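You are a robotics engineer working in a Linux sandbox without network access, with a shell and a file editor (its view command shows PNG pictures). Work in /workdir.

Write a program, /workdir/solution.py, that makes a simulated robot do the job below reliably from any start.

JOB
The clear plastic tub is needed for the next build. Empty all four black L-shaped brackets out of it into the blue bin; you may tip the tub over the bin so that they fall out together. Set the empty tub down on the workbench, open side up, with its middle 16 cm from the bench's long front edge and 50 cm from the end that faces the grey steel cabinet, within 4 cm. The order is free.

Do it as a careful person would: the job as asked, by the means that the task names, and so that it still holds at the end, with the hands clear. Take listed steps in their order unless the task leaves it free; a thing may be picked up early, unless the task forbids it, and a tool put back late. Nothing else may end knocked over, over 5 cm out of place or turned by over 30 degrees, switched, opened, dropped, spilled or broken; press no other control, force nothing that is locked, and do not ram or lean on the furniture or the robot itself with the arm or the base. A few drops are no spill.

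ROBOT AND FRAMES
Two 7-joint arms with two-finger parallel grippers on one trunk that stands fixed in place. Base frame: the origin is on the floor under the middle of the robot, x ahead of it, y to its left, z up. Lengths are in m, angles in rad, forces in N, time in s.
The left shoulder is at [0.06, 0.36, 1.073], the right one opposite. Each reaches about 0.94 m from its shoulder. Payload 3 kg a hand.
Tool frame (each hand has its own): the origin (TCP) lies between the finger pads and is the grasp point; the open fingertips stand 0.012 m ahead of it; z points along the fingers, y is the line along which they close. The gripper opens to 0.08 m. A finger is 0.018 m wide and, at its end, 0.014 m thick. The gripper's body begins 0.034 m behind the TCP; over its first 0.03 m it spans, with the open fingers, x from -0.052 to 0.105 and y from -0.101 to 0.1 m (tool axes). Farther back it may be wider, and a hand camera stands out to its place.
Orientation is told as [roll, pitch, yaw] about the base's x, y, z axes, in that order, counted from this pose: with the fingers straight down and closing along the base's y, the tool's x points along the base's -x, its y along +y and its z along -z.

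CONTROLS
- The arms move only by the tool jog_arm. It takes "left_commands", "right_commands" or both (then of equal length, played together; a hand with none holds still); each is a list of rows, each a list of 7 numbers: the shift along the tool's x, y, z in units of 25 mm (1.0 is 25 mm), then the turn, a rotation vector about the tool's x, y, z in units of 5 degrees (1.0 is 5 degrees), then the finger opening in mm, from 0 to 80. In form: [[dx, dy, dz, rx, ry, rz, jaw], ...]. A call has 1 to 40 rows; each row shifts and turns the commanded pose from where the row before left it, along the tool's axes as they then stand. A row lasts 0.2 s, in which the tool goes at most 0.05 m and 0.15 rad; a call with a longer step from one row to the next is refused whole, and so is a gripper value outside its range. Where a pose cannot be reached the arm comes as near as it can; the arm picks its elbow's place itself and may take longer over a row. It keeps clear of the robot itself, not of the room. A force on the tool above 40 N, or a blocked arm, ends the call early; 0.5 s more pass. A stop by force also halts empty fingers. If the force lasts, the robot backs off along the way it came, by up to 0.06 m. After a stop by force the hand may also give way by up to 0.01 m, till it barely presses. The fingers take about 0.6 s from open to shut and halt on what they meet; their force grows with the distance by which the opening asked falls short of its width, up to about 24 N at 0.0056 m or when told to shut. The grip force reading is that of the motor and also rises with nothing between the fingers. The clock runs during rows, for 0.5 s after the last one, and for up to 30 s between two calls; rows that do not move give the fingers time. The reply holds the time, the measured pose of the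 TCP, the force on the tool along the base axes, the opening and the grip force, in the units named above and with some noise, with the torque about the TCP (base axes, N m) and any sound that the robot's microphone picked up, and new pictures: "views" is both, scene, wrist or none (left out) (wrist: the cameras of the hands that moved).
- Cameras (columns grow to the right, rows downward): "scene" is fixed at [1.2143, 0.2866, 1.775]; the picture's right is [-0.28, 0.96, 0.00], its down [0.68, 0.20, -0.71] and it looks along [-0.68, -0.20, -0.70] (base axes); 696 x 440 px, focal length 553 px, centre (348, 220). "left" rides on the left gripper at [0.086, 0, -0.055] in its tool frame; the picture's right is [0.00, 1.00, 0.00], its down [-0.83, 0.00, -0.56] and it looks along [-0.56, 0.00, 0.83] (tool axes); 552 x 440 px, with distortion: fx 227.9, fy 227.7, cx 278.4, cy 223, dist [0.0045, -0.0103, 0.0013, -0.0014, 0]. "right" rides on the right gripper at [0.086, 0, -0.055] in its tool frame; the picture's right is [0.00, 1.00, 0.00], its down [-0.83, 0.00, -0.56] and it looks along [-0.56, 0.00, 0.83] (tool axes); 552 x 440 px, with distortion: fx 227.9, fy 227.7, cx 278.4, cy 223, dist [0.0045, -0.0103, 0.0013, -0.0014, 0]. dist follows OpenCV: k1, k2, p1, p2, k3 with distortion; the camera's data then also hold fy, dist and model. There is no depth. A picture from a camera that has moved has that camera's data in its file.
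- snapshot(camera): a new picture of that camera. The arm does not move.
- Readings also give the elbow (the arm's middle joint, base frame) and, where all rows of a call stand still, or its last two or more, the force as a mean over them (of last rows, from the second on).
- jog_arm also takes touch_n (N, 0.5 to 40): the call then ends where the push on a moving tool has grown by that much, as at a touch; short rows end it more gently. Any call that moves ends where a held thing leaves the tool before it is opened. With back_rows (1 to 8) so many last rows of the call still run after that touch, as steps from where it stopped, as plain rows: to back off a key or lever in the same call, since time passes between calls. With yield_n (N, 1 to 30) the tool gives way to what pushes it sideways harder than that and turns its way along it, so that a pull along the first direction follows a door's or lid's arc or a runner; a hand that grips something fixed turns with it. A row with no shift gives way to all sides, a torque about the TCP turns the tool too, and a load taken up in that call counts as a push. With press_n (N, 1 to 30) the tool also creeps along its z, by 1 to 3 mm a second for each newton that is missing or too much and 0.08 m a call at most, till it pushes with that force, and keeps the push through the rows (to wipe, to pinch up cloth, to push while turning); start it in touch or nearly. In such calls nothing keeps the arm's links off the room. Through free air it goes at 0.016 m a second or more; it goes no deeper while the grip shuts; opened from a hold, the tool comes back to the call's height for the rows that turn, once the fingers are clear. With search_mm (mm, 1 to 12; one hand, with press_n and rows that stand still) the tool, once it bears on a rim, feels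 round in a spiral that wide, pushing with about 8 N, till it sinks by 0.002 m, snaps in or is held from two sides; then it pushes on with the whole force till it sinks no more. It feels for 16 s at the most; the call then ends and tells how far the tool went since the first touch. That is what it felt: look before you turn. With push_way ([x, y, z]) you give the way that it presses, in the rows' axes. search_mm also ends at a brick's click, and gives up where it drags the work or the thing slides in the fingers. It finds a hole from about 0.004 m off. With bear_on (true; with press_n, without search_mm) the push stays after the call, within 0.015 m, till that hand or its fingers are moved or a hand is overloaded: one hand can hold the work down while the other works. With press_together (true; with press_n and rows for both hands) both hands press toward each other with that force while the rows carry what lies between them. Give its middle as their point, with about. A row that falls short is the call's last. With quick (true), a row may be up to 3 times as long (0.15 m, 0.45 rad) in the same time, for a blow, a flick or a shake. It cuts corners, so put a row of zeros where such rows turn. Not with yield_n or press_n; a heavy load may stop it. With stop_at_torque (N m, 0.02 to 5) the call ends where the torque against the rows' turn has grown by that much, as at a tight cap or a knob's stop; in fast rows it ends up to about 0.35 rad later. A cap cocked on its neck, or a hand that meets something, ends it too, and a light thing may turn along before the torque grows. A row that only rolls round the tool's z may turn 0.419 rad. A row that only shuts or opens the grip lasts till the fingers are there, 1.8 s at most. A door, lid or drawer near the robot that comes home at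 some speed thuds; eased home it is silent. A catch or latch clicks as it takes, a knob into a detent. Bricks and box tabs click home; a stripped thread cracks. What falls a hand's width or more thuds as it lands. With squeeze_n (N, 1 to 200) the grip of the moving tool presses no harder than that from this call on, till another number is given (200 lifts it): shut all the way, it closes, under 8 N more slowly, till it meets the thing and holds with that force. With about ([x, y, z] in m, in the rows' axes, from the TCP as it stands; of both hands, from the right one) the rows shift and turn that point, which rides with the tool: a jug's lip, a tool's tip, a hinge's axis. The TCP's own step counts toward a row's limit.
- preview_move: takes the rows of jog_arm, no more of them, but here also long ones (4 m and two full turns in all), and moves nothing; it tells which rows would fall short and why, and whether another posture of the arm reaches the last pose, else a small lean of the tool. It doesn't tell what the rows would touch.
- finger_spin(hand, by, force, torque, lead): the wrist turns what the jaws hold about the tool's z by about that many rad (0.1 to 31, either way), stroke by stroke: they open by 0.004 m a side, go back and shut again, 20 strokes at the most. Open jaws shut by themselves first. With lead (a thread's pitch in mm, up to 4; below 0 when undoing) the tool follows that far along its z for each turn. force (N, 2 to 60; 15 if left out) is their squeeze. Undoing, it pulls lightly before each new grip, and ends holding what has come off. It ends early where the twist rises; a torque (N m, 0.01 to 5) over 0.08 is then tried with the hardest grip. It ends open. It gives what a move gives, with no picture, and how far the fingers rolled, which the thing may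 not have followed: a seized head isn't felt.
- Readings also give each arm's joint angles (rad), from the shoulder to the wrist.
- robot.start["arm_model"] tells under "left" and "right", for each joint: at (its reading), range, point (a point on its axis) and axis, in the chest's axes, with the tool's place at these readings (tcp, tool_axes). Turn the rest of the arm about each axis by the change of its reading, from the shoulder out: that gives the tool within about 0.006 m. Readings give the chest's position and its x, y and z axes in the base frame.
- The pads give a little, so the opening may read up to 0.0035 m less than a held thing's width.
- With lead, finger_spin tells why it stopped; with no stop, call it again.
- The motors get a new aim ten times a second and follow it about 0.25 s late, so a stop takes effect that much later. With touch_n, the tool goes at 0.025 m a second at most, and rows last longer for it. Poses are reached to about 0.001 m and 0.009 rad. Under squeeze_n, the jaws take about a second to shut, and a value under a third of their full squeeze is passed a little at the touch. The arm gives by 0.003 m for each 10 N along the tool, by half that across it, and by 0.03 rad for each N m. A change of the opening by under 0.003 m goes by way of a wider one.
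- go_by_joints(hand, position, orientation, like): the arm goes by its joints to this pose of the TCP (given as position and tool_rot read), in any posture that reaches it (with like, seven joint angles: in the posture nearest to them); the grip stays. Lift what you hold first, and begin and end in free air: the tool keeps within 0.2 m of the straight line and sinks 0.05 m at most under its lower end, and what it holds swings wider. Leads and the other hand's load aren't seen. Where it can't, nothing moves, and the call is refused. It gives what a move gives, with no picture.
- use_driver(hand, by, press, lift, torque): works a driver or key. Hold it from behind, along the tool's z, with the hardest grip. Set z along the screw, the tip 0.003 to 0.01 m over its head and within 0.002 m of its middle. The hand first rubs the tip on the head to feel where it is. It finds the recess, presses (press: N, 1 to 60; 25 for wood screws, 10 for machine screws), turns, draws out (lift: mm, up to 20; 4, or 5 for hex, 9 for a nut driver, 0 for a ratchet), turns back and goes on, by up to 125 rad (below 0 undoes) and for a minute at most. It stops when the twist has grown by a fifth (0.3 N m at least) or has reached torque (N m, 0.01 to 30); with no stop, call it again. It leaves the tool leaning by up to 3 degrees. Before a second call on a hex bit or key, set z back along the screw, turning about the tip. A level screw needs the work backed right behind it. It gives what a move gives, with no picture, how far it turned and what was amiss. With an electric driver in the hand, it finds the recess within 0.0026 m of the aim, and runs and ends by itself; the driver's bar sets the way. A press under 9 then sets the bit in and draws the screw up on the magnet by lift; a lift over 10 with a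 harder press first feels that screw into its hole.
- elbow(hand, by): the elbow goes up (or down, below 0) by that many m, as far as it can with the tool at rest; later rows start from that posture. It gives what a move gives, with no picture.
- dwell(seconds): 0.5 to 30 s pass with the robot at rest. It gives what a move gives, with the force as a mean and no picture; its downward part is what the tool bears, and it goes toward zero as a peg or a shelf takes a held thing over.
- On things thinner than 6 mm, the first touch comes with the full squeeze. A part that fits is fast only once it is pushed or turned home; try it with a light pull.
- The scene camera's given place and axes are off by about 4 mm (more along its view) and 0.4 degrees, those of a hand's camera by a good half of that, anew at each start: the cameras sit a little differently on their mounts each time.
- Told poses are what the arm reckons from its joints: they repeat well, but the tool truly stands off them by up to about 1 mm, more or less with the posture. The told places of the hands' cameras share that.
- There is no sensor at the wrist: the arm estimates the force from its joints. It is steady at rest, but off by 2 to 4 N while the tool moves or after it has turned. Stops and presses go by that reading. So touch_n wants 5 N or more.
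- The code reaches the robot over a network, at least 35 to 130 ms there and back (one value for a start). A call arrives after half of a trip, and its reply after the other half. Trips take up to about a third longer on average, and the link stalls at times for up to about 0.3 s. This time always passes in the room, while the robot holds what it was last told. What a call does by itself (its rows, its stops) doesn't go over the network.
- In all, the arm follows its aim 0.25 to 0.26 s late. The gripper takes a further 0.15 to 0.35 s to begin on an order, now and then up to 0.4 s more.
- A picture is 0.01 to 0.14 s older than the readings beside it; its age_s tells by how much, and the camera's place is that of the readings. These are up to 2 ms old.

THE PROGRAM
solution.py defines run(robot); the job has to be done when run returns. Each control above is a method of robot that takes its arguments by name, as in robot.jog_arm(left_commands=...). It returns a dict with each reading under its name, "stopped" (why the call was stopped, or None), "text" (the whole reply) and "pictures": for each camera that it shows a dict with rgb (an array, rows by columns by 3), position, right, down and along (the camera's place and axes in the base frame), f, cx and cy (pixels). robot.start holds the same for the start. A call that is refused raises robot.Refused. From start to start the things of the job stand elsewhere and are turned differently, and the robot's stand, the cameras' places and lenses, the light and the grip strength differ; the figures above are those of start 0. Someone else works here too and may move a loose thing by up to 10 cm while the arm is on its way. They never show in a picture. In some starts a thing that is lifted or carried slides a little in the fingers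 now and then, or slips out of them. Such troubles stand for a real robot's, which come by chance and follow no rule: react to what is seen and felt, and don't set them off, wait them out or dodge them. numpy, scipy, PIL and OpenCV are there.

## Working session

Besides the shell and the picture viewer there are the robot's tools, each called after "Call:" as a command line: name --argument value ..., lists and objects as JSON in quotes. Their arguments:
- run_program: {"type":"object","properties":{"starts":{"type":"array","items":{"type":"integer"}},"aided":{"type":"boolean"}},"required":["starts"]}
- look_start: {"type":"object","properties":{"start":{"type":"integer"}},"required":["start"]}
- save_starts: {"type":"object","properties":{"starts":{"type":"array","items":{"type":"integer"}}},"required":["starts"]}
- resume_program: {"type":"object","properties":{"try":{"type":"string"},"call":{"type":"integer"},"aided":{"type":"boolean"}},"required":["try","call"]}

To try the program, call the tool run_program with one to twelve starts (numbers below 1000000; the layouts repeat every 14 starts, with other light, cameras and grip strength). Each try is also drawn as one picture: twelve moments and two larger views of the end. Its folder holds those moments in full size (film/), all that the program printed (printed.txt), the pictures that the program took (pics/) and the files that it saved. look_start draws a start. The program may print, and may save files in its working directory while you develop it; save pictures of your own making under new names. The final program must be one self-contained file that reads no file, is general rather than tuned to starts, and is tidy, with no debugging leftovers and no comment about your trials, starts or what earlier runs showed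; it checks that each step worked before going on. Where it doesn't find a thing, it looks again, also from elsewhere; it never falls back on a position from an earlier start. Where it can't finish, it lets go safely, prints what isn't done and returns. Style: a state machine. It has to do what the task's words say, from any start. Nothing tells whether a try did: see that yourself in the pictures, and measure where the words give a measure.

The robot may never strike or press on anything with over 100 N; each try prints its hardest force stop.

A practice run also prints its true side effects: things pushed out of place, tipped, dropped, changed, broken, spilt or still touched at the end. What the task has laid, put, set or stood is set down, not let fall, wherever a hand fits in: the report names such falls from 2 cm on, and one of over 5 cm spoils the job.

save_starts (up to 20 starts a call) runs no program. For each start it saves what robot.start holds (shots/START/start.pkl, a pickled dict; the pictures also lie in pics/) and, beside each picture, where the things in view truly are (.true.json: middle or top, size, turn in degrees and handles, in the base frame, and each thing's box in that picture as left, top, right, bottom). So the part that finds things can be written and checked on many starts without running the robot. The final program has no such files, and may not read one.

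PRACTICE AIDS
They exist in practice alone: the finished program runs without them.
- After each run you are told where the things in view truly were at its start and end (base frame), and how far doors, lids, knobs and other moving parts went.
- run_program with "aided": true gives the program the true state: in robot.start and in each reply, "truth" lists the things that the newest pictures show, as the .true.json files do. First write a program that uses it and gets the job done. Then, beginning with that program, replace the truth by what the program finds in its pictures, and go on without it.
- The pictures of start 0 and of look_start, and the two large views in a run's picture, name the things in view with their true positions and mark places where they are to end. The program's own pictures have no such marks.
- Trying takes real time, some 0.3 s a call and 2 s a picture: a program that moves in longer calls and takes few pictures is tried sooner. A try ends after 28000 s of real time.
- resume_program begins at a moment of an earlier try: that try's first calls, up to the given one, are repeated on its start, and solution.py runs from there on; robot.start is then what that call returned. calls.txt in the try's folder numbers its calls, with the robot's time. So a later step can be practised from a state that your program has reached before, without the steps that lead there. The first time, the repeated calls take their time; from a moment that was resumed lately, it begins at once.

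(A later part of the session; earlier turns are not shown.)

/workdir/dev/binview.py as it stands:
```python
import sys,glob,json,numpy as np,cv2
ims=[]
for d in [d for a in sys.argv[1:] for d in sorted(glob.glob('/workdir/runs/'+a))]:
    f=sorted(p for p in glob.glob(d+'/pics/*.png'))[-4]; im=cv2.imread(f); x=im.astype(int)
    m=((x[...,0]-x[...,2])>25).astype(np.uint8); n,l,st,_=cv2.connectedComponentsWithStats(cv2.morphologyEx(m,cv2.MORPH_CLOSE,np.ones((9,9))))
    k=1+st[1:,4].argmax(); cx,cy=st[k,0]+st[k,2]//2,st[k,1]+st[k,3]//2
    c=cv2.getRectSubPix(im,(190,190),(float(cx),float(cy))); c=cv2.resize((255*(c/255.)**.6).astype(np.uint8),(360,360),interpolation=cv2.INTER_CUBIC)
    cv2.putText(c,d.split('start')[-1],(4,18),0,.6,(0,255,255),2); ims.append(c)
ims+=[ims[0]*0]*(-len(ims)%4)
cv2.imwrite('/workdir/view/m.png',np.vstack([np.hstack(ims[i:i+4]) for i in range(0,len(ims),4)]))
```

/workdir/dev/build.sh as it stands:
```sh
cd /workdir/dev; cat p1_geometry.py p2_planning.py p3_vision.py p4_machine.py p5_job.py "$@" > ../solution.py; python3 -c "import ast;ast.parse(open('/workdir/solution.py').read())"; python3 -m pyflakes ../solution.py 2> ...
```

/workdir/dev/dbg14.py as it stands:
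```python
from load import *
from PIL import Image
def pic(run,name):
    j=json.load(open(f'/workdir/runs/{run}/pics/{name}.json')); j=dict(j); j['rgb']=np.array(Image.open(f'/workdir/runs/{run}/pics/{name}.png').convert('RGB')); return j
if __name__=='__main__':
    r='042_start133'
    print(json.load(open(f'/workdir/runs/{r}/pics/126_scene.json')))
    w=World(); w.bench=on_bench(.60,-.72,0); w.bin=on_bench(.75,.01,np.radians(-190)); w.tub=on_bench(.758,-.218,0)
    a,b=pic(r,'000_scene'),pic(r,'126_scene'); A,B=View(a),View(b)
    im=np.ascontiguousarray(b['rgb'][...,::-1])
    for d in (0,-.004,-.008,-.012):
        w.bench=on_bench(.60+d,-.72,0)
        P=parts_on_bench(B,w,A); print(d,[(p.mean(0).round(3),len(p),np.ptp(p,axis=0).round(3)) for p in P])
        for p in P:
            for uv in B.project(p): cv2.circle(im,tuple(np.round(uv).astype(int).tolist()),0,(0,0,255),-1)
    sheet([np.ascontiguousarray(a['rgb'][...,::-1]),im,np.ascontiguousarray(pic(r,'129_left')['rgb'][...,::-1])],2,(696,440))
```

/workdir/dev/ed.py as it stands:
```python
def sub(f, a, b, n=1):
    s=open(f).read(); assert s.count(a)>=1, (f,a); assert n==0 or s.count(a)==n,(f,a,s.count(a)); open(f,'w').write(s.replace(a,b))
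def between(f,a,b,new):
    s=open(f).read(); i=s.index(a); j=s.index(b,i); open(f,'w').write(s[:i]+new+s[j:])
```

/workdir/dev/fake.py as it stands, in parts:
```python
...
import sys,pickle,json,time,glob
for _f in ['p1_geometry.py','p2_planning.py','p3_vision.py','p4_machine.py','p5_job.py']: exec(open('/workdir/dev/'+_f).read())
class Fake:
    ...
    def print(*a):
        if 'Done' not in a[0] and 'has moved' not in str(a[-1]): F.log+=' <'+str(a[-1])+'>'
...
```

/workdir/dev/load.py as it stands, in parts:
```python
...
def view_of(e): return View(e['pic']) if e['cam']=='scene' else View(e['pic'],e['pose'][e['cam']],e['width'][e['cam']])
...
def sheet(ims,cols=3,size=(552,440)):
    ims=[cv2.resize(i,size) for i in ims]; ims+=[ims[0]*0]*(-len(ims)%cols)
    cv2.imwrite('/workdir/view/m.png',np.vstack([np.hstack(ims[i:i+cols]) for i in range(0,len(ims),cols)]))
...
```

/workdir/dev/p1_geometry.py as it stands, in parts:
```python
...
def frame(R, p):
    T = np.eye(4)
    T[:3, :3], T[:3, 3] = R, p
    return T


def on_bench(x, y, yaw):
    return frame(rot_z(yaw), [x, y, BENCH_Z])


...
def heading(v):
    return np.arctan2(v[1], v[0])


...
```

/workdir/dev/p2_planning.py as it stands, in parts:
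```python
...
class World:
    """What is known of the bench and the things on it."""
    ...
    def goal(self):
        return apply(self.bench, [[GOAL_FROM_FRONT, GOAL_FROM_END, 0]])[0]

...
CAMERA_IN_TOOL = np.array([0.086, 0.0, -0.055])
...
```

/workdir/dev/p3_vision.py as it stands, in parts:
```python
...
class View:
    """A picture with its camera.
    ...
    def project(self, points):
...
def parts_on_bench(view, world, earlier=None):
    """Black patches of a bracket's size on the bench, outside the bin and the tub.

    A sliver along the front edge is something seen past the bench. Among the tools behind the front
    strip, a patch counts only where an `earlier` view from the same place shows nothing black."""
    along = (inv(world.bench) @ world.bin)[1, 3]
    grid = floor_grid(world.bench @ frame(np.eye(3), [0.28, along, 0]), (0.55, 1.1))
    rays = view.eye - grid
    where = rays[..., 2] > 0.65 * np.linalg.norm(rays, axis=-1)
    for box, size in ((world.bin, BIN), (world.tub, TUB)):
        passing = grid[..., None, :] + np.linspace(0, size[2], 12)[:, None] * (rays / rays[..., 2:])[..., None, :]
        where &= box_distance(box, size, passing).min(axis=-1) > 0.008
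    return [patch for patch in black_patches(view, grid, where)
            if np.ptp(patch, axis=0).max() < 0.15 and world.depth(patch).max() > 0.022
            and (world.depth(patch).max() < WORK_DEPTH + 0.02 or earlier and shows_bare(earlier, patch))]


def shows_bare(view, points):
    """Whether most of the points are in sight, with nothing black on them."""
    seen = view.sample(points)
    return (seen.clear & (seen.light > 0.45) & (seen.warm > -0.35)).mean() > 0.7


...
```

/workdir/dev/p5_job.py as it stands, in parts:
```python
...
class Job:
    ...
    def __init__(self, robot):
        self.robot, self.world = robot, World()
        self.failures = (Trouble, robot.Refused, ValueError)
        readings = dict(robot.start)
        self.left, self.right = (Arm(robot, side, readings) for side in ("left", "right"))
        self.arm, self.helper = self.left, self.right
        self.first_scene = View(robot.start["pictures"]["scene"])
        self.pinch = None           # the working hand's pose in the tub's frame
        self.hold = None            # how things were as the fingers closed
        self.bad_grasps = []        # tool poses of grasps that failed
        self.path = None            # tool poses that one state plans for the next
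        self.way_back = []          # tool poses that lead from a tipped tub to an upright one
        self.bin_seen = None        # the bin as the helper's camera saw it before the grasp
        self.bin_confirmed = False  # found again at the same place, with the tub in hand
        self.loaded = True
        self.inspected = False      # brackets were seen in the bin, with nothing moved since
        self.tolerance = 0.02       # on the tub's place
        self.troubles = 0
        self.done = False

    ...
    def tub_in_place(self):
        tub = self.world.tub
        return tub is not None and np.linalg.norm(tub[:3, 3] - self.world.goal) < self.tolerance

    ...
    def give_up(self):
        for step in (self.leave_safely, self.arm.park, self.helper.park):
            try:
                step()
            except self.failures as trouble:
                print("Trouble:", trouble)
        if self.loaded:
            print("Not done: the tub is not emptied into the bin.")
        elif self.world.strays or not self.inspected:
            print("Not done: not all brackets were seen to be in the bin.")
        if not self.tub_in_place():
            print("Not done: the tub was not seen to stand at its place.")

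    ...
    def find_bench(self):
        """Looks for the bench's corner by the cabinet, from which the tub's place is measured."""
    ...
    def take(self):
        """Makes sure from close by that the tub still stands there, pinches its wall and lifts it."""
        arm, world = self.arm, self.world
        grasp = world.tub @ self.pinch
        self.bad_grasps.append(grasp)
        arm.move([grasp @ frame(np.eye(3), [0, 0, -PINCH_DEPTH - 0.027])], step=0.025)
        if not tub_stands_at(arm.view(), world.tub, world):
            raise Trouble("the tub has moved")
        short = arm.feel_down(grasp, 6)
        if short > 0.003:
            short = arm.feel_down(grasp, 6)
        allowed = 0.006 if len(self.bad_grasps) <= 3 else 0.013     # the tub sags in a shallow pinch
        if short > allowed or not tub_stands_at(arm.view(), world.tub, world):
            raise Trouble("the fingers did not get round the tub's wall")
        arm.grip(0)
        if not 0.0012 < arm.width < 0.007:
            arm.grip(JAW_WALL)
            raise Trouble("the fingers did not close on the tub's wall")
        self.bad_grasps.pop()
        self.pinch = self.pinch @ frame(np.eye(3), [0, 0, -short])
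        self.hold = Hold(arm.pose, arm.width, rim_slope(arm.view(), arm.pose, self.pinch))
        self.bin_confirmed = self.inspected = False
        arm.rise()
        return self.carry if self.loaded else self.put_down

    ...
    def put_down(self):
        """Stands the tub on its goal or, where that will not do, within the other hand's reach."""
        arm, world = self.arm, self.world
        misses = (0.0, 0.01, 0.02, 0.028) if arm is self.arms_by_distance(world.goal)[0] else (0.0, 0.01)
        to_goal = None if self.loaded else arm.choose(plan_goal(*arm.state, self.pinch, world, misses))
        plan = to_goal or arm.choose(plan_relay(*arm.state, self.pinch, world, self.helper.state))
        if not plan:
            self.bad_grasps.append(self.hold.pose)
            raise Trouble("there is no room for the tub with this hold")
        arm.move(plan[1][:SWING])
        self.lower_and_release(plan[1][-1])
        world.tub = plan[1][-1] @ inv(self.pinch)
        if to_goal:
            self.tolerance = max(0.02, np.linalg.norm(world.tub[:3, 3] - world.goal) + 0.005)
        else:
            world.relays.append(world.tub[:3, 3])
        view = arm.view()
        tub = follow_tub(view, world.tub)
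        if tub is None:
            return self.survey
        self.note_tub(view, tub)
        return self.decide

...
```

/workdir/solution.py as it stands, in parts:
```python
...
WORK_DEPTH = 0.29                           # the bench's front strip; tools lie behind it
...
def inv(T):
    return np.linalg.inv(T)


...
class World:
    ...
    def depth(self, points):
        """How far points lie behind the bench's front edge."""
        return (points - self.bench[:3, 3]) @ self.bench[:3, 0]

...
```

```bash
cd /workdir/dev; python3 binview.py '044_*'; ls ../runs/044_start145/pics | grep png | tr '\n' ' '; cat > dbg18.py <<'E'
from dbg14 import *
import glob
def hand_view(r,n):
    p=pic(r,n); A=np.array([p[k] for k in('right','down','along')]); C=np.array([[0,1,0],[-.83,0,-.56],[-.56,0,.83]])
    R=Rotation.from_matrix(A.T@C).as_matrix(); return p,frame(R,p['position']-R@CAMERA_IN_TOOL)
if __name__=='__main__':
  for s in range(136,148):
    r=f'044_start{s}'; n=sorted(glob.glob(f'/workdir/runs/{r}/pics/*.png'))[3].split('/')[-1][:-4]
    p,T=hand_view(r,n); w=World(); w.bench=find_bench(View(p,T,.08)); print(s,n,None if w.bench is None else (w.goal[:2].round(3),np.degrees(heading(w.bench[:3,0])).round(2)))
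E
python3 dbg18.py
```

```text
000_left.png 000_right.png 000_scene.png 005_right.png 010_left.png 011_right.png 014_right.png 016_left.png 019_left.png 021_left.png 023_left.png 026_left.png 029_left.png 032_right.png 037_right.png 046_left.png 051_right.png 054_right.png 058_right.png 059_left.png 064_left.png 069_right.png 070_left.png 073_scene.png 136 005_right (array([ 0.707, -0.269]), np.float64(0.02))
137 005_right (array([ 0.659, -0.269]), np.float64(0.08))
138 005_right (array([ 0.76 , -0.269]), np.float64(0.32))
139 005_right (array([ 0.704, -0.269]), np.float64(0.37))
140 005_right (array([ 0.709, -0.273]), np.float64(-0.05))
141 005_right (array([ 0.76 , -0.264]), np.float64(0.35))
142 005_right (array([ 0.664, -0.27 ]), np.float64(-0.45))
143 005_right (array([ 0.657, -0.319]), np.float64(0.15))
144 005_right (array([ 0.704, -0.27 ]), np.float64(0.34))
145 005_right (array([ 0.707, -0.268]), np.float64(0.51))
146 005_right (array([ 0.711, -0.22 ]), np.float64(-0.0))
147 005_right (array([ 0.759, -0.22 ]), np.float64(0.0))
```

View /workdir/view/m.png

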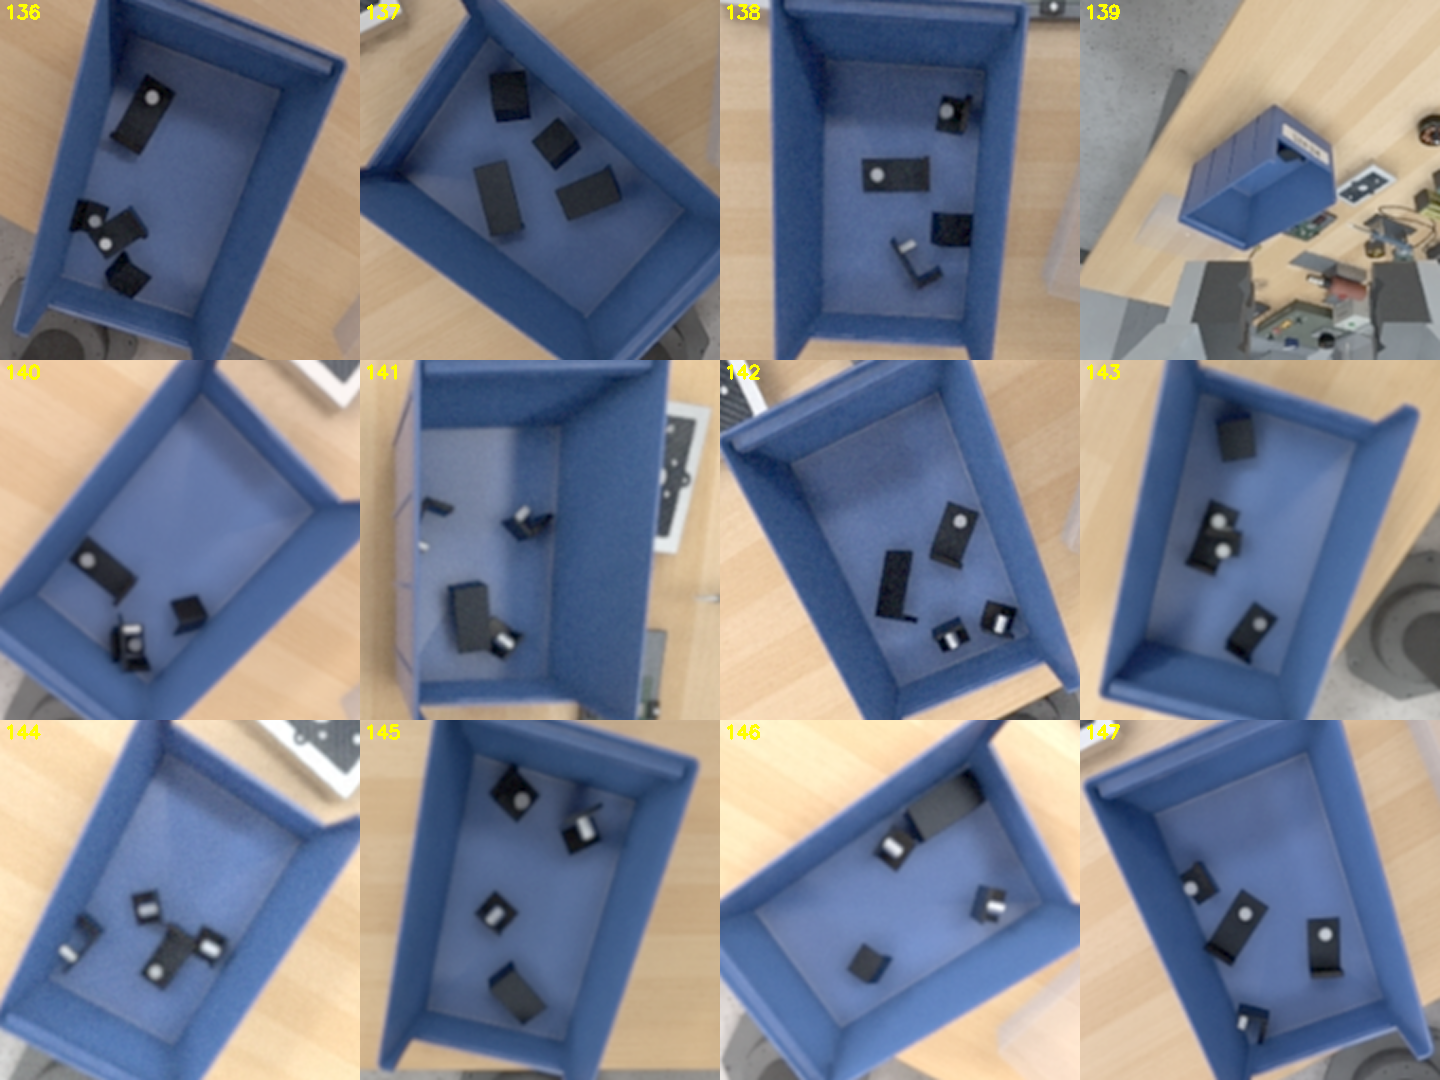

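```bash
cd /workdir/dev; ls ../runs/044_start139/pics | grep png | tr '\n' ' '; echo; ls ../runs/044_start144/pics | grep png | tr '\n' ' '; python3 - <<'E'
from dbg18 import *
r='044_start139'; names=[f.split('/')[-1][:-4] for f in sorted(glob.glob(f'/workdir/runs/{r}/pics/*.png'))]
w=World(); w.bench=on_bench(.544,-.769,.006); w.bin=on_bench(.718,.005,np.radians(77)); w.tub=on_bench(.703,-.27,0)
ims=[]
for n in names[-6:]:
    if 'scene' in n: p=pic(r,n); v=View(p); P=parts_on_bench(v,w,View(pic(r,'000_scene')))
    else: p,T=hand_view(r,n); v=View(p,T,.028); P=parts_on_bench(v,w)
    print(n,[(q.mean(0).round(3),len(q)) for q in P]); im=np.ascontiguousarray(p['rgb'][...,::-1])
    for q in P:
        for uv in v.project(q): cv2.circle(im,tuple(np.round(uv).astype(int).tolist()),0,(0,0,255),-1)
    ims.append(im)
sheet(ims,3)
E
```

```text
000_left.png 000_right.png 000_scene.png 005_right.png 010_left.png 011_right.png 014_right.png 017_left.png 019_left.png 022_left.png 024_left.png 026_left.png 030_left.png 032_right.png 037_right.png 047_left.png 053_right.png 055_right.png 058_right.png 060_right.png 070_right.png 075_left.png 080_right.png 081_left.png 084_scene.png 087_left.png 091_left.png 
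000_left.png 000_right.png 000_scene.png 005_right.png 011_left.png 012_right.png 017_right.png 018_left.png 023_right.png 025_left.png 028_left.png 030_left.png 032_left.png 035_left.png 039_left.png 041_left.png 055_left.png 056_right.png 059_left.png 060_right.png 063_right.png 065_left.png 068_left.png 070_left.png 073_left.png 075_left.png 079_left.png 081_right.png 086_right.png 095_left.png 100_right.png 102_right.png 105_right.png 107_right.png 117_right.png 121_left.png 126_right.png 127_left.png 130_scene.png 075_left []
080_right []
081_left []
084_scene [(array([0.557, 0.009, 0.908]), 87), (array([0.556, 0.086, 0.908]), 381), (array([0.557, 0.163, 0.908]), 41)]
087_left []
091_left []
```

View /workdir/view/m.png

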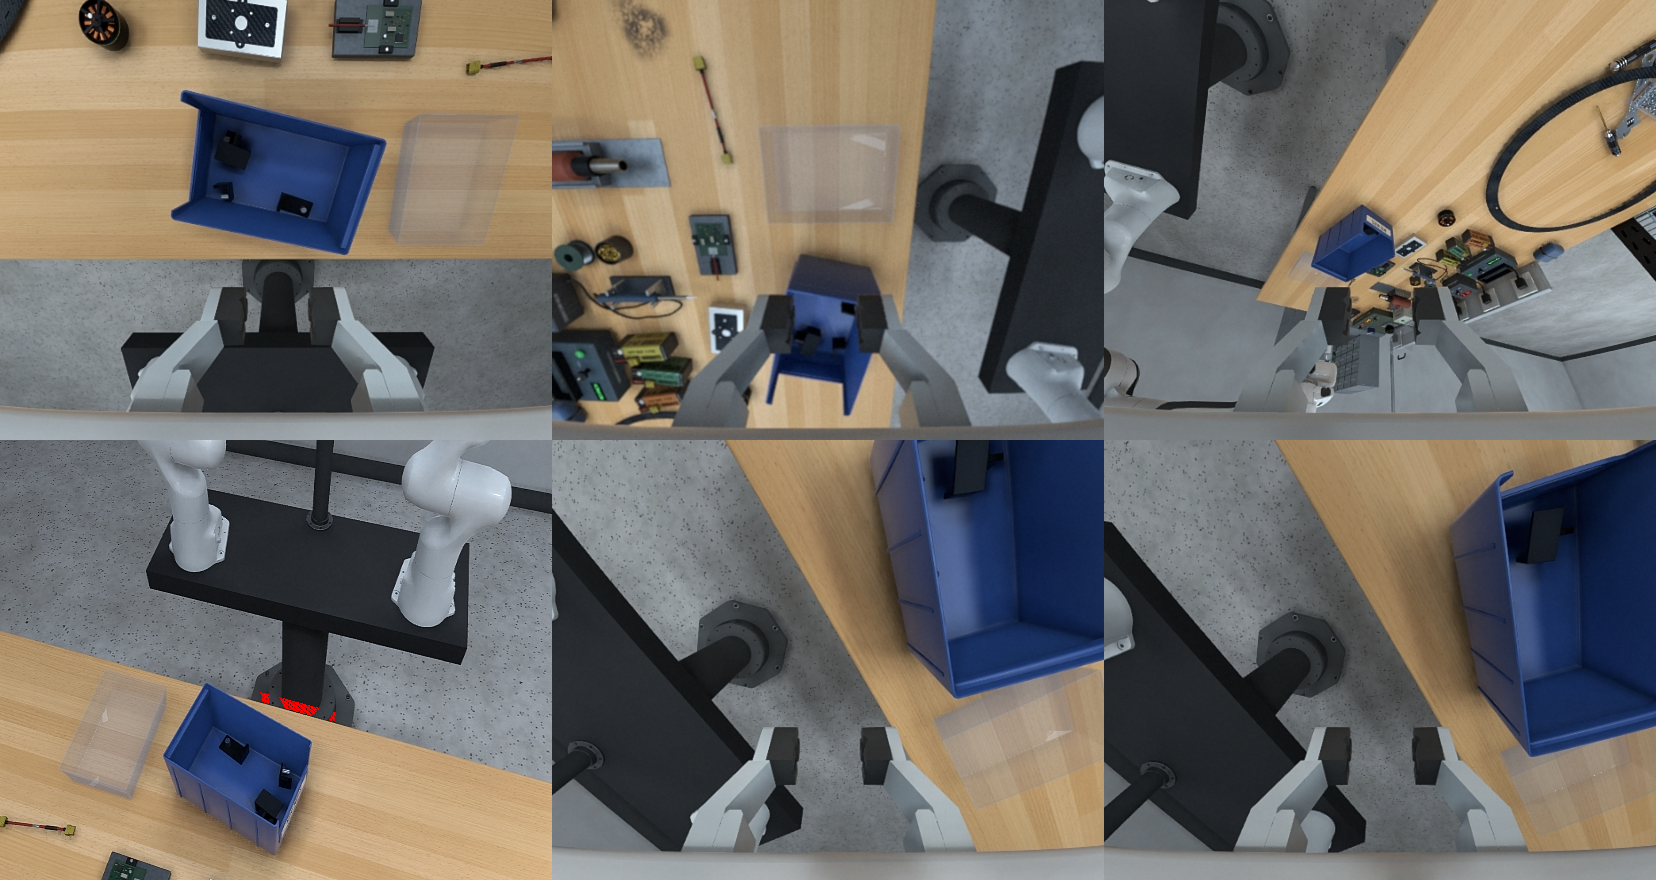

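View /workdir/runs/044_start144/film.png

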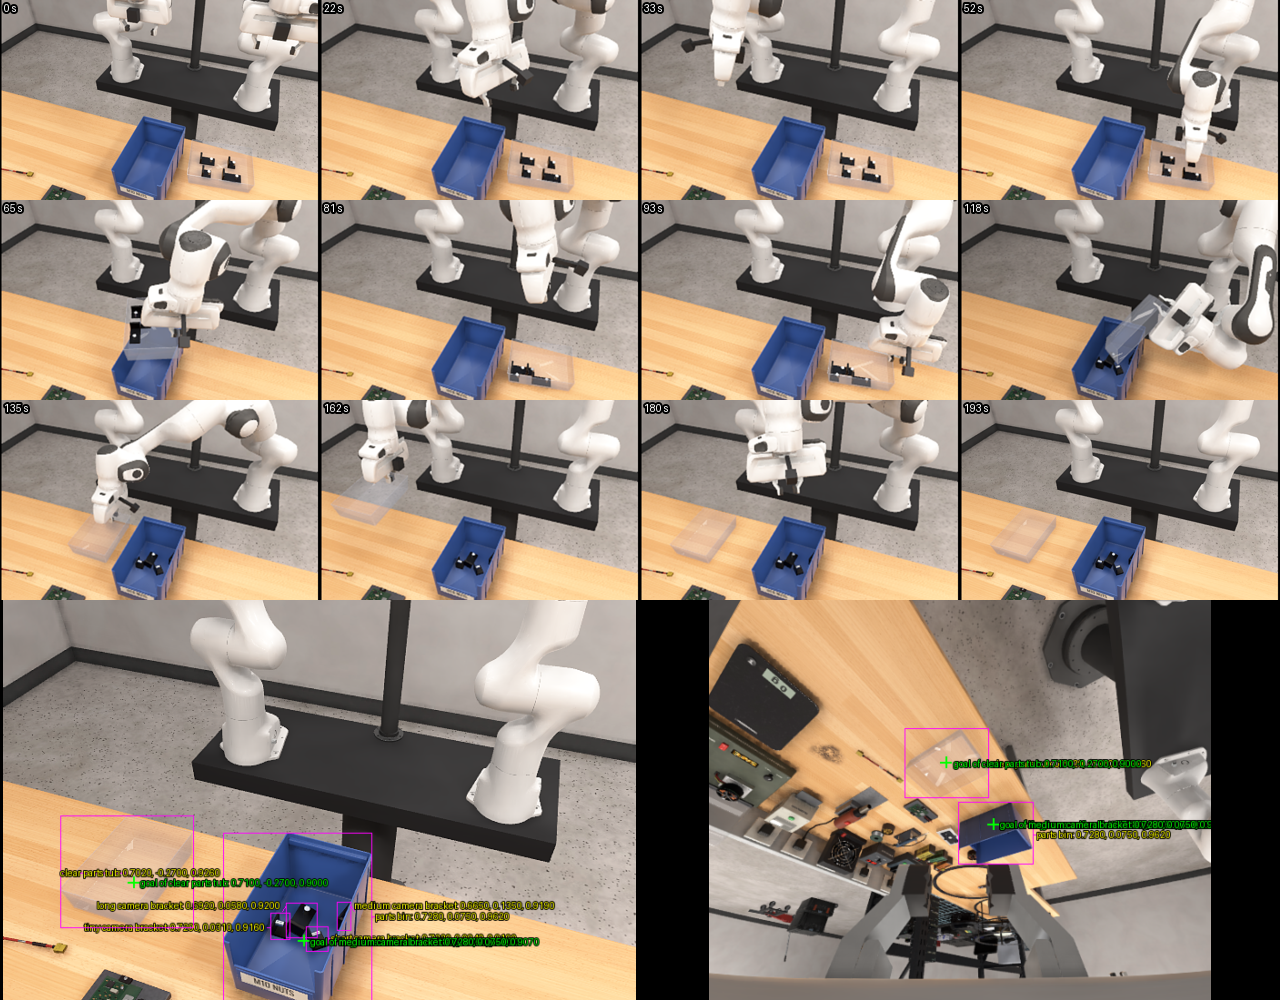

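```bash
cd /workdir/runs; for f in $(grep -l "lost its hold\|did not come to stand" */notes.txt); do echo "$f: $(grep -v '^  ' $f | awk '{printf "%s ", ($1=="Trouble:") ? "<"$4$5">" : $1}' | sed 's/.*pour//' | cut -c1-230)"; done; grep -l "lost its hold\|did not come to stand" */printed.txt
```

```text
009_start24/notes.txt:  put_down <handlost> recover <handdid> recover <handdid> recover survey reach take put_down <handlost> recover survey reach take put_down inspect finish Done: END 
011_start29/notes.txt:  put_down reach take put_down inspect finish Done: END 
011_start32/notes.txt:  put_down <didnot> recover <handlost> recover survey reach take put_down inspect finish Done: END 
011_start35/notes.txt:  put_down reach take <hasmoved> recover survey reach take put_down <handlost> recover survey reach take put_down reach take put_down inspect finish Done: END 
011_start36/notes.txt:  put_down reach take <handlost> recover survey reach take <handlost> recover survey reach take put_down inspect finish Done: END 
013_start29/notes.txt:  put_down reach take put_down <handlost> recover survey reach take put_down inspect finish Done: END 
013_start40/notes.txt:  put_down reach take <hasmoved> recover survey reach take put_down reach take put_down <handlost> recover survey inspect finish Done: END 
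018_start45/notes.txt:  put_down reach take <hasmoved> recover survey reach EMULATED take put_down reach take put_down <handlost> recover survey inspect finish Done: END 
018_start47/notes.txt:  put_down reach take put_down inspect finish Done: END 
028_start18/notes.txt:  put_down reach take put_down inspect finish Done: END 
019_start110/printed.txt
042_start133/printed.txt
```

```bash
cd /workdir/dev; for i in 1 2 3 4 5; do cp p${i}_*.py bak/p${i}_v4.py; done; python3 - <<'E'
from ed import *
sub('p3_vision.py','''    A sliver along the front edge is something seen past the bench. Among the tools behind the front
    strip, a patch counts only where an `earlier` view from the same place shows nothing black."""''','''    A sliver along the front edge is something seen past the bench. With an `earlier` view from the same
    place, all new patches count; without one, only those on the front strip, where no tools lie."""''')
sub('p3_vision.py','''            and (world.depth(patch).max() < WORK_DEPTH + 0.02 or earlier and shows_bare(earlier, patch))]''','''            and (shows_bare(earlier, patch) if earlier else world.depth(patch).max() < WORK_DEPTH + 0.02)]''')
sub('p5_job.py','''        self.loaded = True
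''','''        self.loaded = True
        self.set_down = False       # the tub's last hold ended with it standing on the bench
''')
sub('p5_job.py','''        return tub is not None and np.linalg.norm(tub[:3, 3] - self.world.goal) < self.tolerance''','''        return self.set_down and tub is not None and np.linalg.norm(tub[:3, 3] - self.world.goal) < self.tolerance''')
sub('p5_job.py','self.bin_confirmed = self.inspected = False','self.bin_confirmed = self.inspected = self.set_down = False')
sub('p5_job.py','''        world.tub = plan[1][-1] @ inv(self.pinch)
''','''        world.tub, self.set_down = plan[1][-1] @ inv(self.pinch), True
''')
sub('p5_job.py','Not done: the tub was not seen to stand at its place.','Not done: the tub was not both set down and seen at its place.')
E
cat > dbg19.py <<'E'
from dbg18 import *
L=pickle.load(open('/workdir/runs/041_start20/log.pkl','rb')); S=View(pickle.load(open('/workdir/shots/20/start.pkl','rb'))['pictures']['scene'])
e=L[8]; w=World(); w.bench,w.bin,w.tub=(e['est'][n] for n in('bench','bin','tub'))
print('real',[(p.mean(0).round(3),len(p)) for p in parts_on_bench(view_of(e),w,S)])
r='044_start139'; w=World(); w.bench=on_bench(.544,-.769,.006); w.bin=on_bench(.718,.005,np.radians(77)); w.tub=on_bench(.703,-.27,0)
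print('false',len(parts_on_bench(View(pic(r,'084_scene')),w,View(pic(r,'000_scene')))))
E
python3 dbg19.py; (OMP_NUM_THREADS=1 timeout 500 python3 fake.py 0 3 2 2>&1 | tail -1); sh build.sh; awk 'length>120{print FILENAME": "FNR}' ../solution.py; cp ../solution.py bak/solution_v5.py
```

```text
real [(array([0.857, 0.038, 0.908]), 163)]
false 0
42/42 takes Counter({2: 36, 1: 4, 3: 2}) err 0.009
1344 ../solution.py
```

Call:
run_program --starts '[148,149,150,151,152,153,154,155,156,157,158,159]'

```text
start 148: the program ran to its end; ended at 118 s after 64 calls; force stops 0; side effects: none; picture: runs/045_start148/film.png
truly, at the start (base frame, m): short camera bracket middle [0.719, 0.304, 0.917], turned -148.0 degrees; parts bin middle [0.696, -0.007, 0.962], turned 119.0 degrees; long camera bracket middle [0.651, 0.262, 0.917], turned -148.0 degrees; tiny camera bracket middle [0.678, 0.218, 0.917], turned -148.0 degrees; medium camera bracket middle [0.746, 0.26, 0.917], turned -148.0 degrees; clear parts tub middle [0.698, 0.262, 0.926], turned -148.0 degrees; workbench front strip top [0.69, 0.07, 0.9], turned -90.0 degrees
truly, at the end (base frame, m): parts bin middle [0.696, -0.007, 0.962], turned 119.0 degrees; long camera bracket middle [0.644, -0.018, 0.917], turned -6.0 degrees; clear parts tub middle [0.715, -0.27, 0.926], turned -105.0 degrees; workbench front strip top [0.69, 0.07, 0.9], turned -90.0 degrees
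truly, parts that move: bench scale tare button slides from 0 (shut) to 2 (open) mm: -0 at the start, -0 to -0 on the way, -0 at the end; shrink sleeve slides from -12 (shut) to 76 (open) mm: -0 at the start, -0 to -0 on the way, -0 at the end
Done: the tub is emptied into the bin and stands at its place; no bracket shows on the bench.

start 149: the program ran to its end; ended at 112 s after 64 calls; force stops 0; side effects: none; picture: runs/045_start149/film.png
truly, at the start (base frame, m): short camera bracket middle [0.825, 0.246, 0.917], turned 86.0 degrees; parts bin middle [0.824, -0.029, 0.962], turned -7.0 degrees; long camera bracket middle [0.831, 0.326, 0.917], turned 86.0 degrees; tiny camera bracket middle [0.779, 0.33, 0.917], turned 86.0 degrees; medium camera bracket middle [0.773, 0.25, 0.917], turned 86.0 degrees; clear parts tub middle [0.803, 0.288, 0.926], turned 86.0 degrees; workbench front strip top [0.74, 0.07, 0.9], turned -90.0 degrees
truly, at the end (base frame, m): short camera bracket middle [0.831, 0.045, 0.919], turned -54.0 degrees; parts bin middle [0.824, -0.029, 0.962], turned -7.0 degrees; long camera bracket middle [0.788, 0.024, 0.917], turned -121.0 degrees; tiny camera bracket middle [0.828, 0.012, 0.913], turned -42.0 degrees; medium camera bracket middle [0.789, -0.027, 0.919], turned 116.0 degrees; clear parts tub middle [0.758, -0.267, 0.926], turned 0.0 degrees; workbench front strip top [0.74, 0.07, 0.9], turned -90.0 degrees
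truly, parts that move: bench scale tare button slides from 0 (shut) to 2 (open) mm: -0 at the start, -0 to -0 on the way, -0 at the end; shrink sleeve slides from -12 (shut) to 76 (open) mm: -0 at the start, -0 to -0 on the way, -0 at the end; near jig screw turns from 0 (shut) to 612 (open) degrees: 0 at the start, 0 to 0 on the way, 0 at the end
Done: the tub is emptied into the bin and stands at its place; no bracket shows on the bench.

start 150: the program ran to its end; ended at 126 s after 66 calls; force stops 0; side effects: none; picture: runs/045_start150/film.png
truly, at the start (base frame, m): short camera bracket middle [0.624, 0.292, 0.917], turned 38.0 degrees; parts bin middle [0.649, 0.014, 0.962], turned -78.0 degrees; long camera bracket middle [0.687, 0.341, 0.917], turned 38.0 degrees; tiny camera bracket middle [0.655, 0.382, 0.917], turned 38.0 degrees; medium camera bracket middle [0.592, 0.333, 0.917], turned 38.0 degrees; clear parts tub middle [0.64, 0.336, 0.926], turned 38.0 degrees; workbench front strip top [0.69, 0.07, 0.9], turned -90.0 degrees
truly, at the end (base frame, m): short camera bracket middle [0.642, -0.035, 0.919], turned -40.0 degrees; parts bin middle [0.649, 0.014, 0.962], turned -78.0 degrees; long camera bracket middle [0.674, -0.019, 0.912], turned -79.0 degrees; medium camera bracket middle [0.569, 0.024, 0.917], turned -115.0 degrees; clear parts tub middle [0.708, -0.272, 0.926], turned 0.0 degrees; workbench front strip top [0.69, 0.07, 0.9], turned -90.0 degrees
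truly, parts that move: bench scale tare button slides from 0 (shut) to 2 (open) mm: -0 at the start, -0 to -0 on the way, -0 at the end; shrink sleeve slides from -12 (shut) to 76 (open) mm: -0 at the start, -0 to -0 on the way, -0 at the end; outer jig screw turns from 0 (shut) to 612 (open) degrees: 0 at the start, 0 to 0 on the way, 0 at the end
Done: the tub is emptied into the bin and stands at its place; no bracket shows on the bench.

start 151: the program ran to its end; ended at 171 s after 102 calls; force stops 0; side effects: none; picture: runs/045_start151/film.png
truly, at the start (base frame, m): short camera bracket middle [0.619, 0.169, 0.917], turned 15.0 degrees; parts bin middle [0.658, -0.03, 0.962], turned 111.0 degrees; long camera bracket middle [0.696, 0.189, 0.917], turned 15.0 degrees; tiny camera bracket middle [0.683, 0.239, 0.917], turned 15.0 degrees; medium camera bracket middle [0.606, 0.219, 0.917], turned 15.0 degrees; clear parts tub middle [0.651, 0.203, 0.926], turned 15.0 degrees; workbench front strip top [0.64, 0.07, 0.9], turned -90.0 degrees
truly, at the end (base frame, m): short camera bracket middle [0.567, -0.04, 0.917], turned 83.0 degrees; parts bin middle [0.658, -0.029, 0.962], turned 111.0 degrees; long camera bracket middle [0.686, -0.042, 0.917], turned -53.0 degrees; tiny camera bracket middle [0.653, -0.002, 0.915], turned -118.0 degrees; medium camera bracket middle [0.605, -0.016, 0.913], turned -158.0 degrees; clear parts tub middle [0.657, -0.267, 0.926], turned 150.0 degrees; workbench front strip top [0.64, 0.07, 0.9], turned -90.0 degrees
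truly, parts that move: bench scale tare button slides from 0 (shut) to 2 (open) mm: -0 at the start, -0 to -0 on the way, -0 at the end; near jig screw turns from 0 (shut) to 612 (open) degrees: 0 at the start, 0 to 0 on the way, 0 at the end; shrink sleeve slides from -12 (shut) to 76 (open) mm: -0 at the start, -0 to -0 on the way, -0 at the end
Trouble: the tub has slid too far to be tipped
Trouble: the tub has moved
Done: the tub is emptied into the bin and stands at its place; no bracket shows on the bench.

start 152: the program ran to its end; ended at 121 s after 64 calls; force stops 0; side effects: none; picture: runs/045_start152/film.png
truly, at the start (base frame, m): short camera bracket middle [0.723, 0.231, 0.917], turned 36.0 degrees; parts bin middle [0.791, -0.03, 0.962], turned -93.0 degrees; long camera bracket middle [0.787, 0.278, 0.917], turned 36.0 degrees; tiny camera bracket middle [0.756, 0.32, 0.917], turned 36.0 degrees; medium camera bracket middle [0.692, 0.273, 0.917], turned 36.0 degrees; clear parts tub middle [0.74, 0.275, 0.926], turned 36.0 degrees; workbench front strip top [0.74, 0.07, 0.9], turned -90.0 degrees
truly, at the end (base frame, m): parts bin middle [0.791, -0.03, 0.962], turned -93.0 degrees; long camera bracket middle [0.826, -0.06, 0.917], turned 18.0 degrees; tiny camera bracket middle [0.741, -0.051, 0.913], turned 29.0 degrees; medium camera bracket middle [0.809, 0.012, 0.919], turned 148.0 degrees; clear parts tub middle [0.761, -0.268, 0.926], turned 0.0 degrees; workbench front strip top [0.74, 0.07, 0.9], turned -90.0 degrees
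truly, parts that move: bench scale tare button slides from 0 (shut) to 2 (open) mm: -0 at the start, -0 to -0 on the way, -0 at the end; shrink sleeve slides from -12 (shut) to 76 (open) mm: -0 at the start, -0 to -0 on the way, -0 at the end
Done: the tub is emptied into the bin and stands at its place; no bracket shows on the bench.

start 153: the program ran to its end; ended at 128 s after 66 calls; force stops 0; side effects: none; picture: runs/045_start153/film.png
truly, at the start (base frame, m): short camera bracket middle [0.664, 0.327, 0.917], turned -163.0 degrees; parts bin middle [0.718, 0.005, 0.962], turned 167.0 degrees; long camera bracket middle [0.588, 0.304, 0.917], turned -163.0 degrees; tiny camera bracket middle [0.603, 0.254, 0.917], turned -163.0 degrees; medium camera bracket middle [0.679, 0.278, 0.917], turned -163.0 degrees; clear parts tub middle [0.633, 0.292, 0.926], turned -163.0 degrees; workbench front strip top [0.69, 0.07, 0.9], turned -90.0 degrees
truly, at the end (base frame, m): short camera bracket middle [0.711, 0.018, 0.919], turned 124.0 degrees; parts bin middle [0.718, 0.005, 0.962], turned 167.0 degrees; long camera bracket middle [0.753, 0.04, 0.919], turned 77.0 degrees; tiny camera bracket middle [0.721, -0.012, 0.919], turned 58.0 degrees; medium camera bracket middle [0.726, 0.076, 0.917], turned -76.0 degrees; clear parts tub middle [0.71, -0.276, 0.926], turned -180.0 degrees; workbench front strip top [0.69, 0.07, 0.9], turned -90.0 degrees
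truly, parts that move: bench scale tare button slides from 0 (shut) to 2 (open) mm: -0 at the start, -0 to -0 on the way, -0 at the end; shrink sleeve slides from -12 (shut) to 76 (open) mm: -0 at the start, -0 to -0 on the way, -0 at the end
Done: the tub is emptied into the bin and stands at its place; no bracket shows on the bench.

start 154: the program ran to its end; ended at 135 s after 76 calls; force stops 0; side effects: none; picture: runs/045_start154/film.png
truly, at the start (base frame, m): short camera bracket middle [0.692, 0.337, 0.917], turned -140.0 degrees; parts bin middle [0.713, 0.057, 0.962], turned 78.0 degrees; long camera bracket middle [0.631, 0.285, 0.917], turned -140.0 degrees; tiny camera bracket middle [0.665, 0.246, 0.917], turned -140.0 degrees; medium camera bracket middle [0.726, 0.297, 0.917], turned -140.0 degrees; clear parts tub middle [0.678, 0.292, 0.926], turned -140.0 degrees; workbench front strip top [0.69, 0.07, 0.9], turned -90.0 degrees
truly, at the end (base frame, m): parts bin middle [0.713, 0.057, 0.962], turned 78.0 degrees; long camera bracket middle [0.621, 0.055, 0.919], turned -87.0 degrees; tiny camera bracket middle [0.686, 0.045, 0.915], turned -63.0 degrees; medium camera bracket middle [0.639, 0.072, 0.916], turned -96.0 degrees; clear parts tub middle [0.71, -0.269, 0.926], turned -90.0 degrees
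truly, parts that move: bench scale tare button slides from 0 (shut) to 2 (open) mm: -0 at the start, -0 to -0 on the way, -0 at the end; outer jig screw turns from 0 (shut) to 612 (open) degrees: 0 at the start, 0 to 0 on the way, 0 at the end; shrink sleeve slides from -12 (shut) to 76 (open) mm: -0 at the start, -0 to -0 on the way, -0 at the end
Trouble: the tub has moved
Done: the tub is emptied into the bin and stands at its place; no bracket shows on the bench.

start 155: the program ran to its end; ended at 529 s after 314 calls; force stops 0; side effects: none; picture: runs/045_start155/film.png
truly, at the start (base frame, m): short camera bracket middle [0.733, 0.275, 0.917], turned 19.0 degrees; parts bin middle [0.829, -0.018, 0.962], turned 2.0 degrees; long camera bracket middle [0.809, 0.301, 0.917], turned 19.0 degrees; tiny camera bracket middle [0.792, 0.35, 0.917], turned 19.0 degrees; medium camera bracket middle [0.717, 0.325, 0.917], turned 19.0 degrees; clear parts tub middle [0.763, 0.312, 0.926], turned 19.0 degrees; workbench front strip top [0.74, 0.07, 0.9], turned -90.0 degrees
truly, at the end (base frame, m): short camera bracket middle [0.782, 0.265, 0.917], turned 20.0 degrees; parts bin middle [0.829, -0.018, 0.962], turned 2.0 degrees; long camera bracket middle [0.824, 0.28, 0.917], turned 20.0 degrees; tiny camera bracket middle [0.83, 0.314, 0.917], turned 20.0 degrees; medium camera bracket middle [0.795, 0.301, 0.917], turned 20.0 degrees; clear parts tub middle [0.749, 0.305, 0.926], turned 20.0 degrees; workbench front strip top [0.74, 0.07, 0.9], turned -90.0 degrees
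truly, parts that move: bench scale tare button slides from 0 (shut) to 2 (open) mm: -0 at the start, -0 to -0 on the way, -0 at the end
Trouble: the tub has slid too far to be tipped
Trouble: the tub has slid too far to be tipped
Trouble: the tub has slid too far to be tipped
Trouble: the tub has slid too far to be tipped
Trouble: the tub has slid too far to be tipped
Trouble: the tub has slid too far to be tipped
Trouble: the tub has slid too far to be tipped
Trouble: the tub has slid too far to be tipped
Trouble: the tub has slid too far to be tipped
Trouble: the tub has slid too far to be tipped
Trouble: the tub has slid too far to be tipped
Not done: the tub is not emptied into the bin.
Not done: the tub was not both set down and seen at its place.

start 156: the program ran to its end; ended at 118 s after 64 calls; force stops 0; side effects: none; picture: runs/045_start156/film.png
truly, at the start (base frame, m): short camera bracket middle [0.669, 0.294, 0.917], turned -82.0 degrees; parts bin middle [0.686, -0.05, 0.962], turned -96.0 degrees; long camera bracket middle [0.681, 0.215, 0.917], turned -81.0 degrees; tiny camera bracket middle [0.733, 0.222, 0.917], turned -82.0 degrees; medium camera bracket middle [0.721, 0.302, 0.917], turned -81.0 degrees; clear parts tub middle [0.7, 0.258, 0.926], turned -81.0 degrees; workbench front strip top [0.64, 0.07, 0.9], turned -90.0 degrees
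truly, at the end (base frame, m): short camera bracket middle [0.594, -0.05, 0.913], turned 165.0 degrees; parts bin middle [0.686, -0.05, 0.962], turned -96.0 degrees; long camera bracket middle [0.673, -0.017, 0.917], turned -76.0 degrees; tiny camera bracket middle [0.624, -0.017, 0.913], turned -32.0 degrees; medium camera bracket middle [0.662, -0.062, 0.913], turned 4.0 degrees; clear parts tub middle [0.645, -0.273, 0.926], turned 165.0 degrees; workbench front strip top [0.64, 0.07, 0.9], turned -90.0 degrees
truly, parts that move: bench scale tare button slides from 0 (shut) to 2 (open) mm: -0 at the start, -0 to -0 on the way, -0 at the end; near jig screw turns from 0 (shut) to 612 (open) degrees: 0 at the start, 0 to 0 on the way, 0 at the end; outer jig screw turns from 0 (shut) to 612 (open) degrees: 0 at the start, 0 to 0 on the way, 0 at the end; shrink sleeve slides from -12 (shut) to 76 (open) mm: -0 at the start, -0 to -0 on the way, -0 at the end
Done: the tub is emptied into the bin and stands at its place; no bracket shows on the bench.

start 157: the program ran to its end; ended at 331 s after 185 calls; force stops 0; side effects: none; picture: runs/045_start157/film.png
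truly, at the start (base frame, m): short camera bracket middle [0.608, 0.321, 0.917], turned -91.0 degrees; parts bin middle [0.634, -0.026, 0.962], turned 14.0 degrees; long camera bracket middle [0.608, 0.241, 0.917], turned -90.0 degrees; tiny camera bracket middle [0.66, 0.241, 0.917], turned -91.0 degrees; medium camera bracket middle [0.66, 0.321, 0.917], turned -90.0 degrees; clear parts tub middle [0.633, 0.281, 0.926], turned -90.0 degrees; workbench front strip top [0.64, 0.02, 0.9], turned -90.0 degrees
truly, at the end (base frame, m): short camera bracket middle [0.678, -0.063, 0.919], turned 179.0 degrees; parts bin middle [0.663, -0.017, 0.962], turned 11.0 degrees; long camera bracket middle [0.667, -0.061, 0.925], turned -73.0 degrees; tiny camera bracket middle [0.914, 0.262, 0.912], turned 118.0 degrees; medium camera bracket middle [0.625, 0.022, 0.917], turned -137.0 degrees; clear parts tub middle [0.657, -0.319, 0.926], turned 180.0 degrees; workbench front strip top [0.64, 0.02, 0.9], turned -90.0 degrees
truly, parts that move: bench scale tare button slides from 0 (shut) to 2 (open) mm: -0 at the start, -0 to -0 on the way, -0 at the end; shrink sleeve slides from -12 (shut) to 76 (open) mm: -0 at the start, -0 to -0 on the way, -0 at the end; charger mode dial turns from 0 (shut) to 90 (open) degrees: 0 at the start, 0 to 0 on the way, 0 at the end; near jig screw turns from 0 (shut) to 612 (open) degrees: 0 at the start, 0 to 0 on the way, 0 at the end; outer jig screw turns from 0 (shut) to 612 (open) degrees: 0 at the start, 0 to 0 on the way, 0 at the end
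Trouble: the tub has slid too far to be tipped
Trouble: the tub has slid too far to be tipped
Trouble: the tub has slid too far to be tipped
Trouble: the tub has slid too far to be tipped
Not done: not all brackets were seen to be in the bin.

start 158: the program ran to its end; ended at 168 s after 96 calls; force stops 0; side effects: none; picture: runs/045_start158/film.png
truly, at the start (base frame, m): short camera bracket middle [0.681, 0.244, 0.917], turned 99.0 degrees; parts bin middle [0.728, 0.074, 0.962], turned 90.0 degrees; long camera bracket middle [0.669, 0.323, 0.917], turned 99.0 degrees; tiny camera bracket middle [0.617, 0.315, 0.917], turned 99.0 degrees; medium camera bracket middle [0.629, 0.236, 0.917], turned 99.0 degrees; clear parts tub middle [0.65, 0.28, 0.926], turned 99.0 degrees; workbench front strip top [0.69, 0.07, 0.9], turned -90.0 degrees
truly, at the end (base frame, m): short camera bracket middle [0.668, 0.045, 0.913], turned 46.0 degrees; parts bin middle [0.728, 0.074, 0.962], turned 90.0 degrees; medium camera bracket middle [0.733, 0.064, 0.917], turned 98.0 degrees; clear parts tub middle [0.709, -0.264, 0.926], turned 180.0 degrees; workbench front strip top [0.69, 0.07, 0.9], turned -90.0 degrees
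truly, parts that move: bench scale tare button slides from 0 (shut) to 2 (open) mm: -0 at the start, -0 to -0 on the way, -0 at the end; shrink sleeve slides from -12 (shut) to 76 (open) mm: -0 at the start, -0 to -0 on the way, -0 at the end
Trouble: the tub has moved
Trouble: the right hand lost its hold
Done: the tub is emptied into the bin and stands at its place; no bracket shows on the bench.

start 159: the program ran to its end; ended at 125 s after 66 calls; force stops 0; side effects: none; picture: runs/045_start159/film.png
truly, at the start (base frame, m): short camera bracket middle [0.609, 0.196, 0.917], turned 0.0 degrees; parts bin middle [0.708, 0.013, 0.962], turned -104.0 degrees; long camera bracket middle [0.689, 0.196, 0.917], turned 0.0 degrees; tiny camera bracket middle [0.689, 0.248, 0.917], turned 0.0 degrees; medium camera bracket middle [0.609, 0.248, 0.917], turned 0.0 degrees; clear parts tub middle [0.649, 0.221, 0.926], turned 0.0 degrees; workbench front strip top [0.69, 0.07, 0.9], turned -90.0 degrees
truly, at the end (base frame, m): short camera bracket middle [0.743, -0.021, 0.917], turned 31.0 degrees; parts bin middle [0.708, 0.014, 0.962], turned -104.0 degrees; long camera bracket middle [0.78, -0.015, 0.919], turned -58.0 degrees; tiny camera bracket middle [0.685, -0.02, 0.916], turned -69.0 degrees; medium camera bracket middle [0.773, 0.045, 0.917], turned -173.0 degrees; clear parts tub middle [0.709, -0.264, 0.926], turned 0.0 degrees; workbench front strip top [0.69, 0.07, 0.9], turned -90.0 degrees
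truly, parts that move: bench scale tare button slides from 0 (shut) to 2 (open) mm: -0 at the start, -0 to -0 on the way, -0 at the end; outer jig screw turns from 0 (shut) to 612 (open) degrees: 0 at the start, 0 to 0 on the way, 0 at the end; shrink sleeve slides from -12 (shut) to 76 (open) mm: -0 at the start, -0 to -0 on the way, -0 at the end
Done: the tub is emptied into the bin and stands at its place; no bracket shows on the bench.
```

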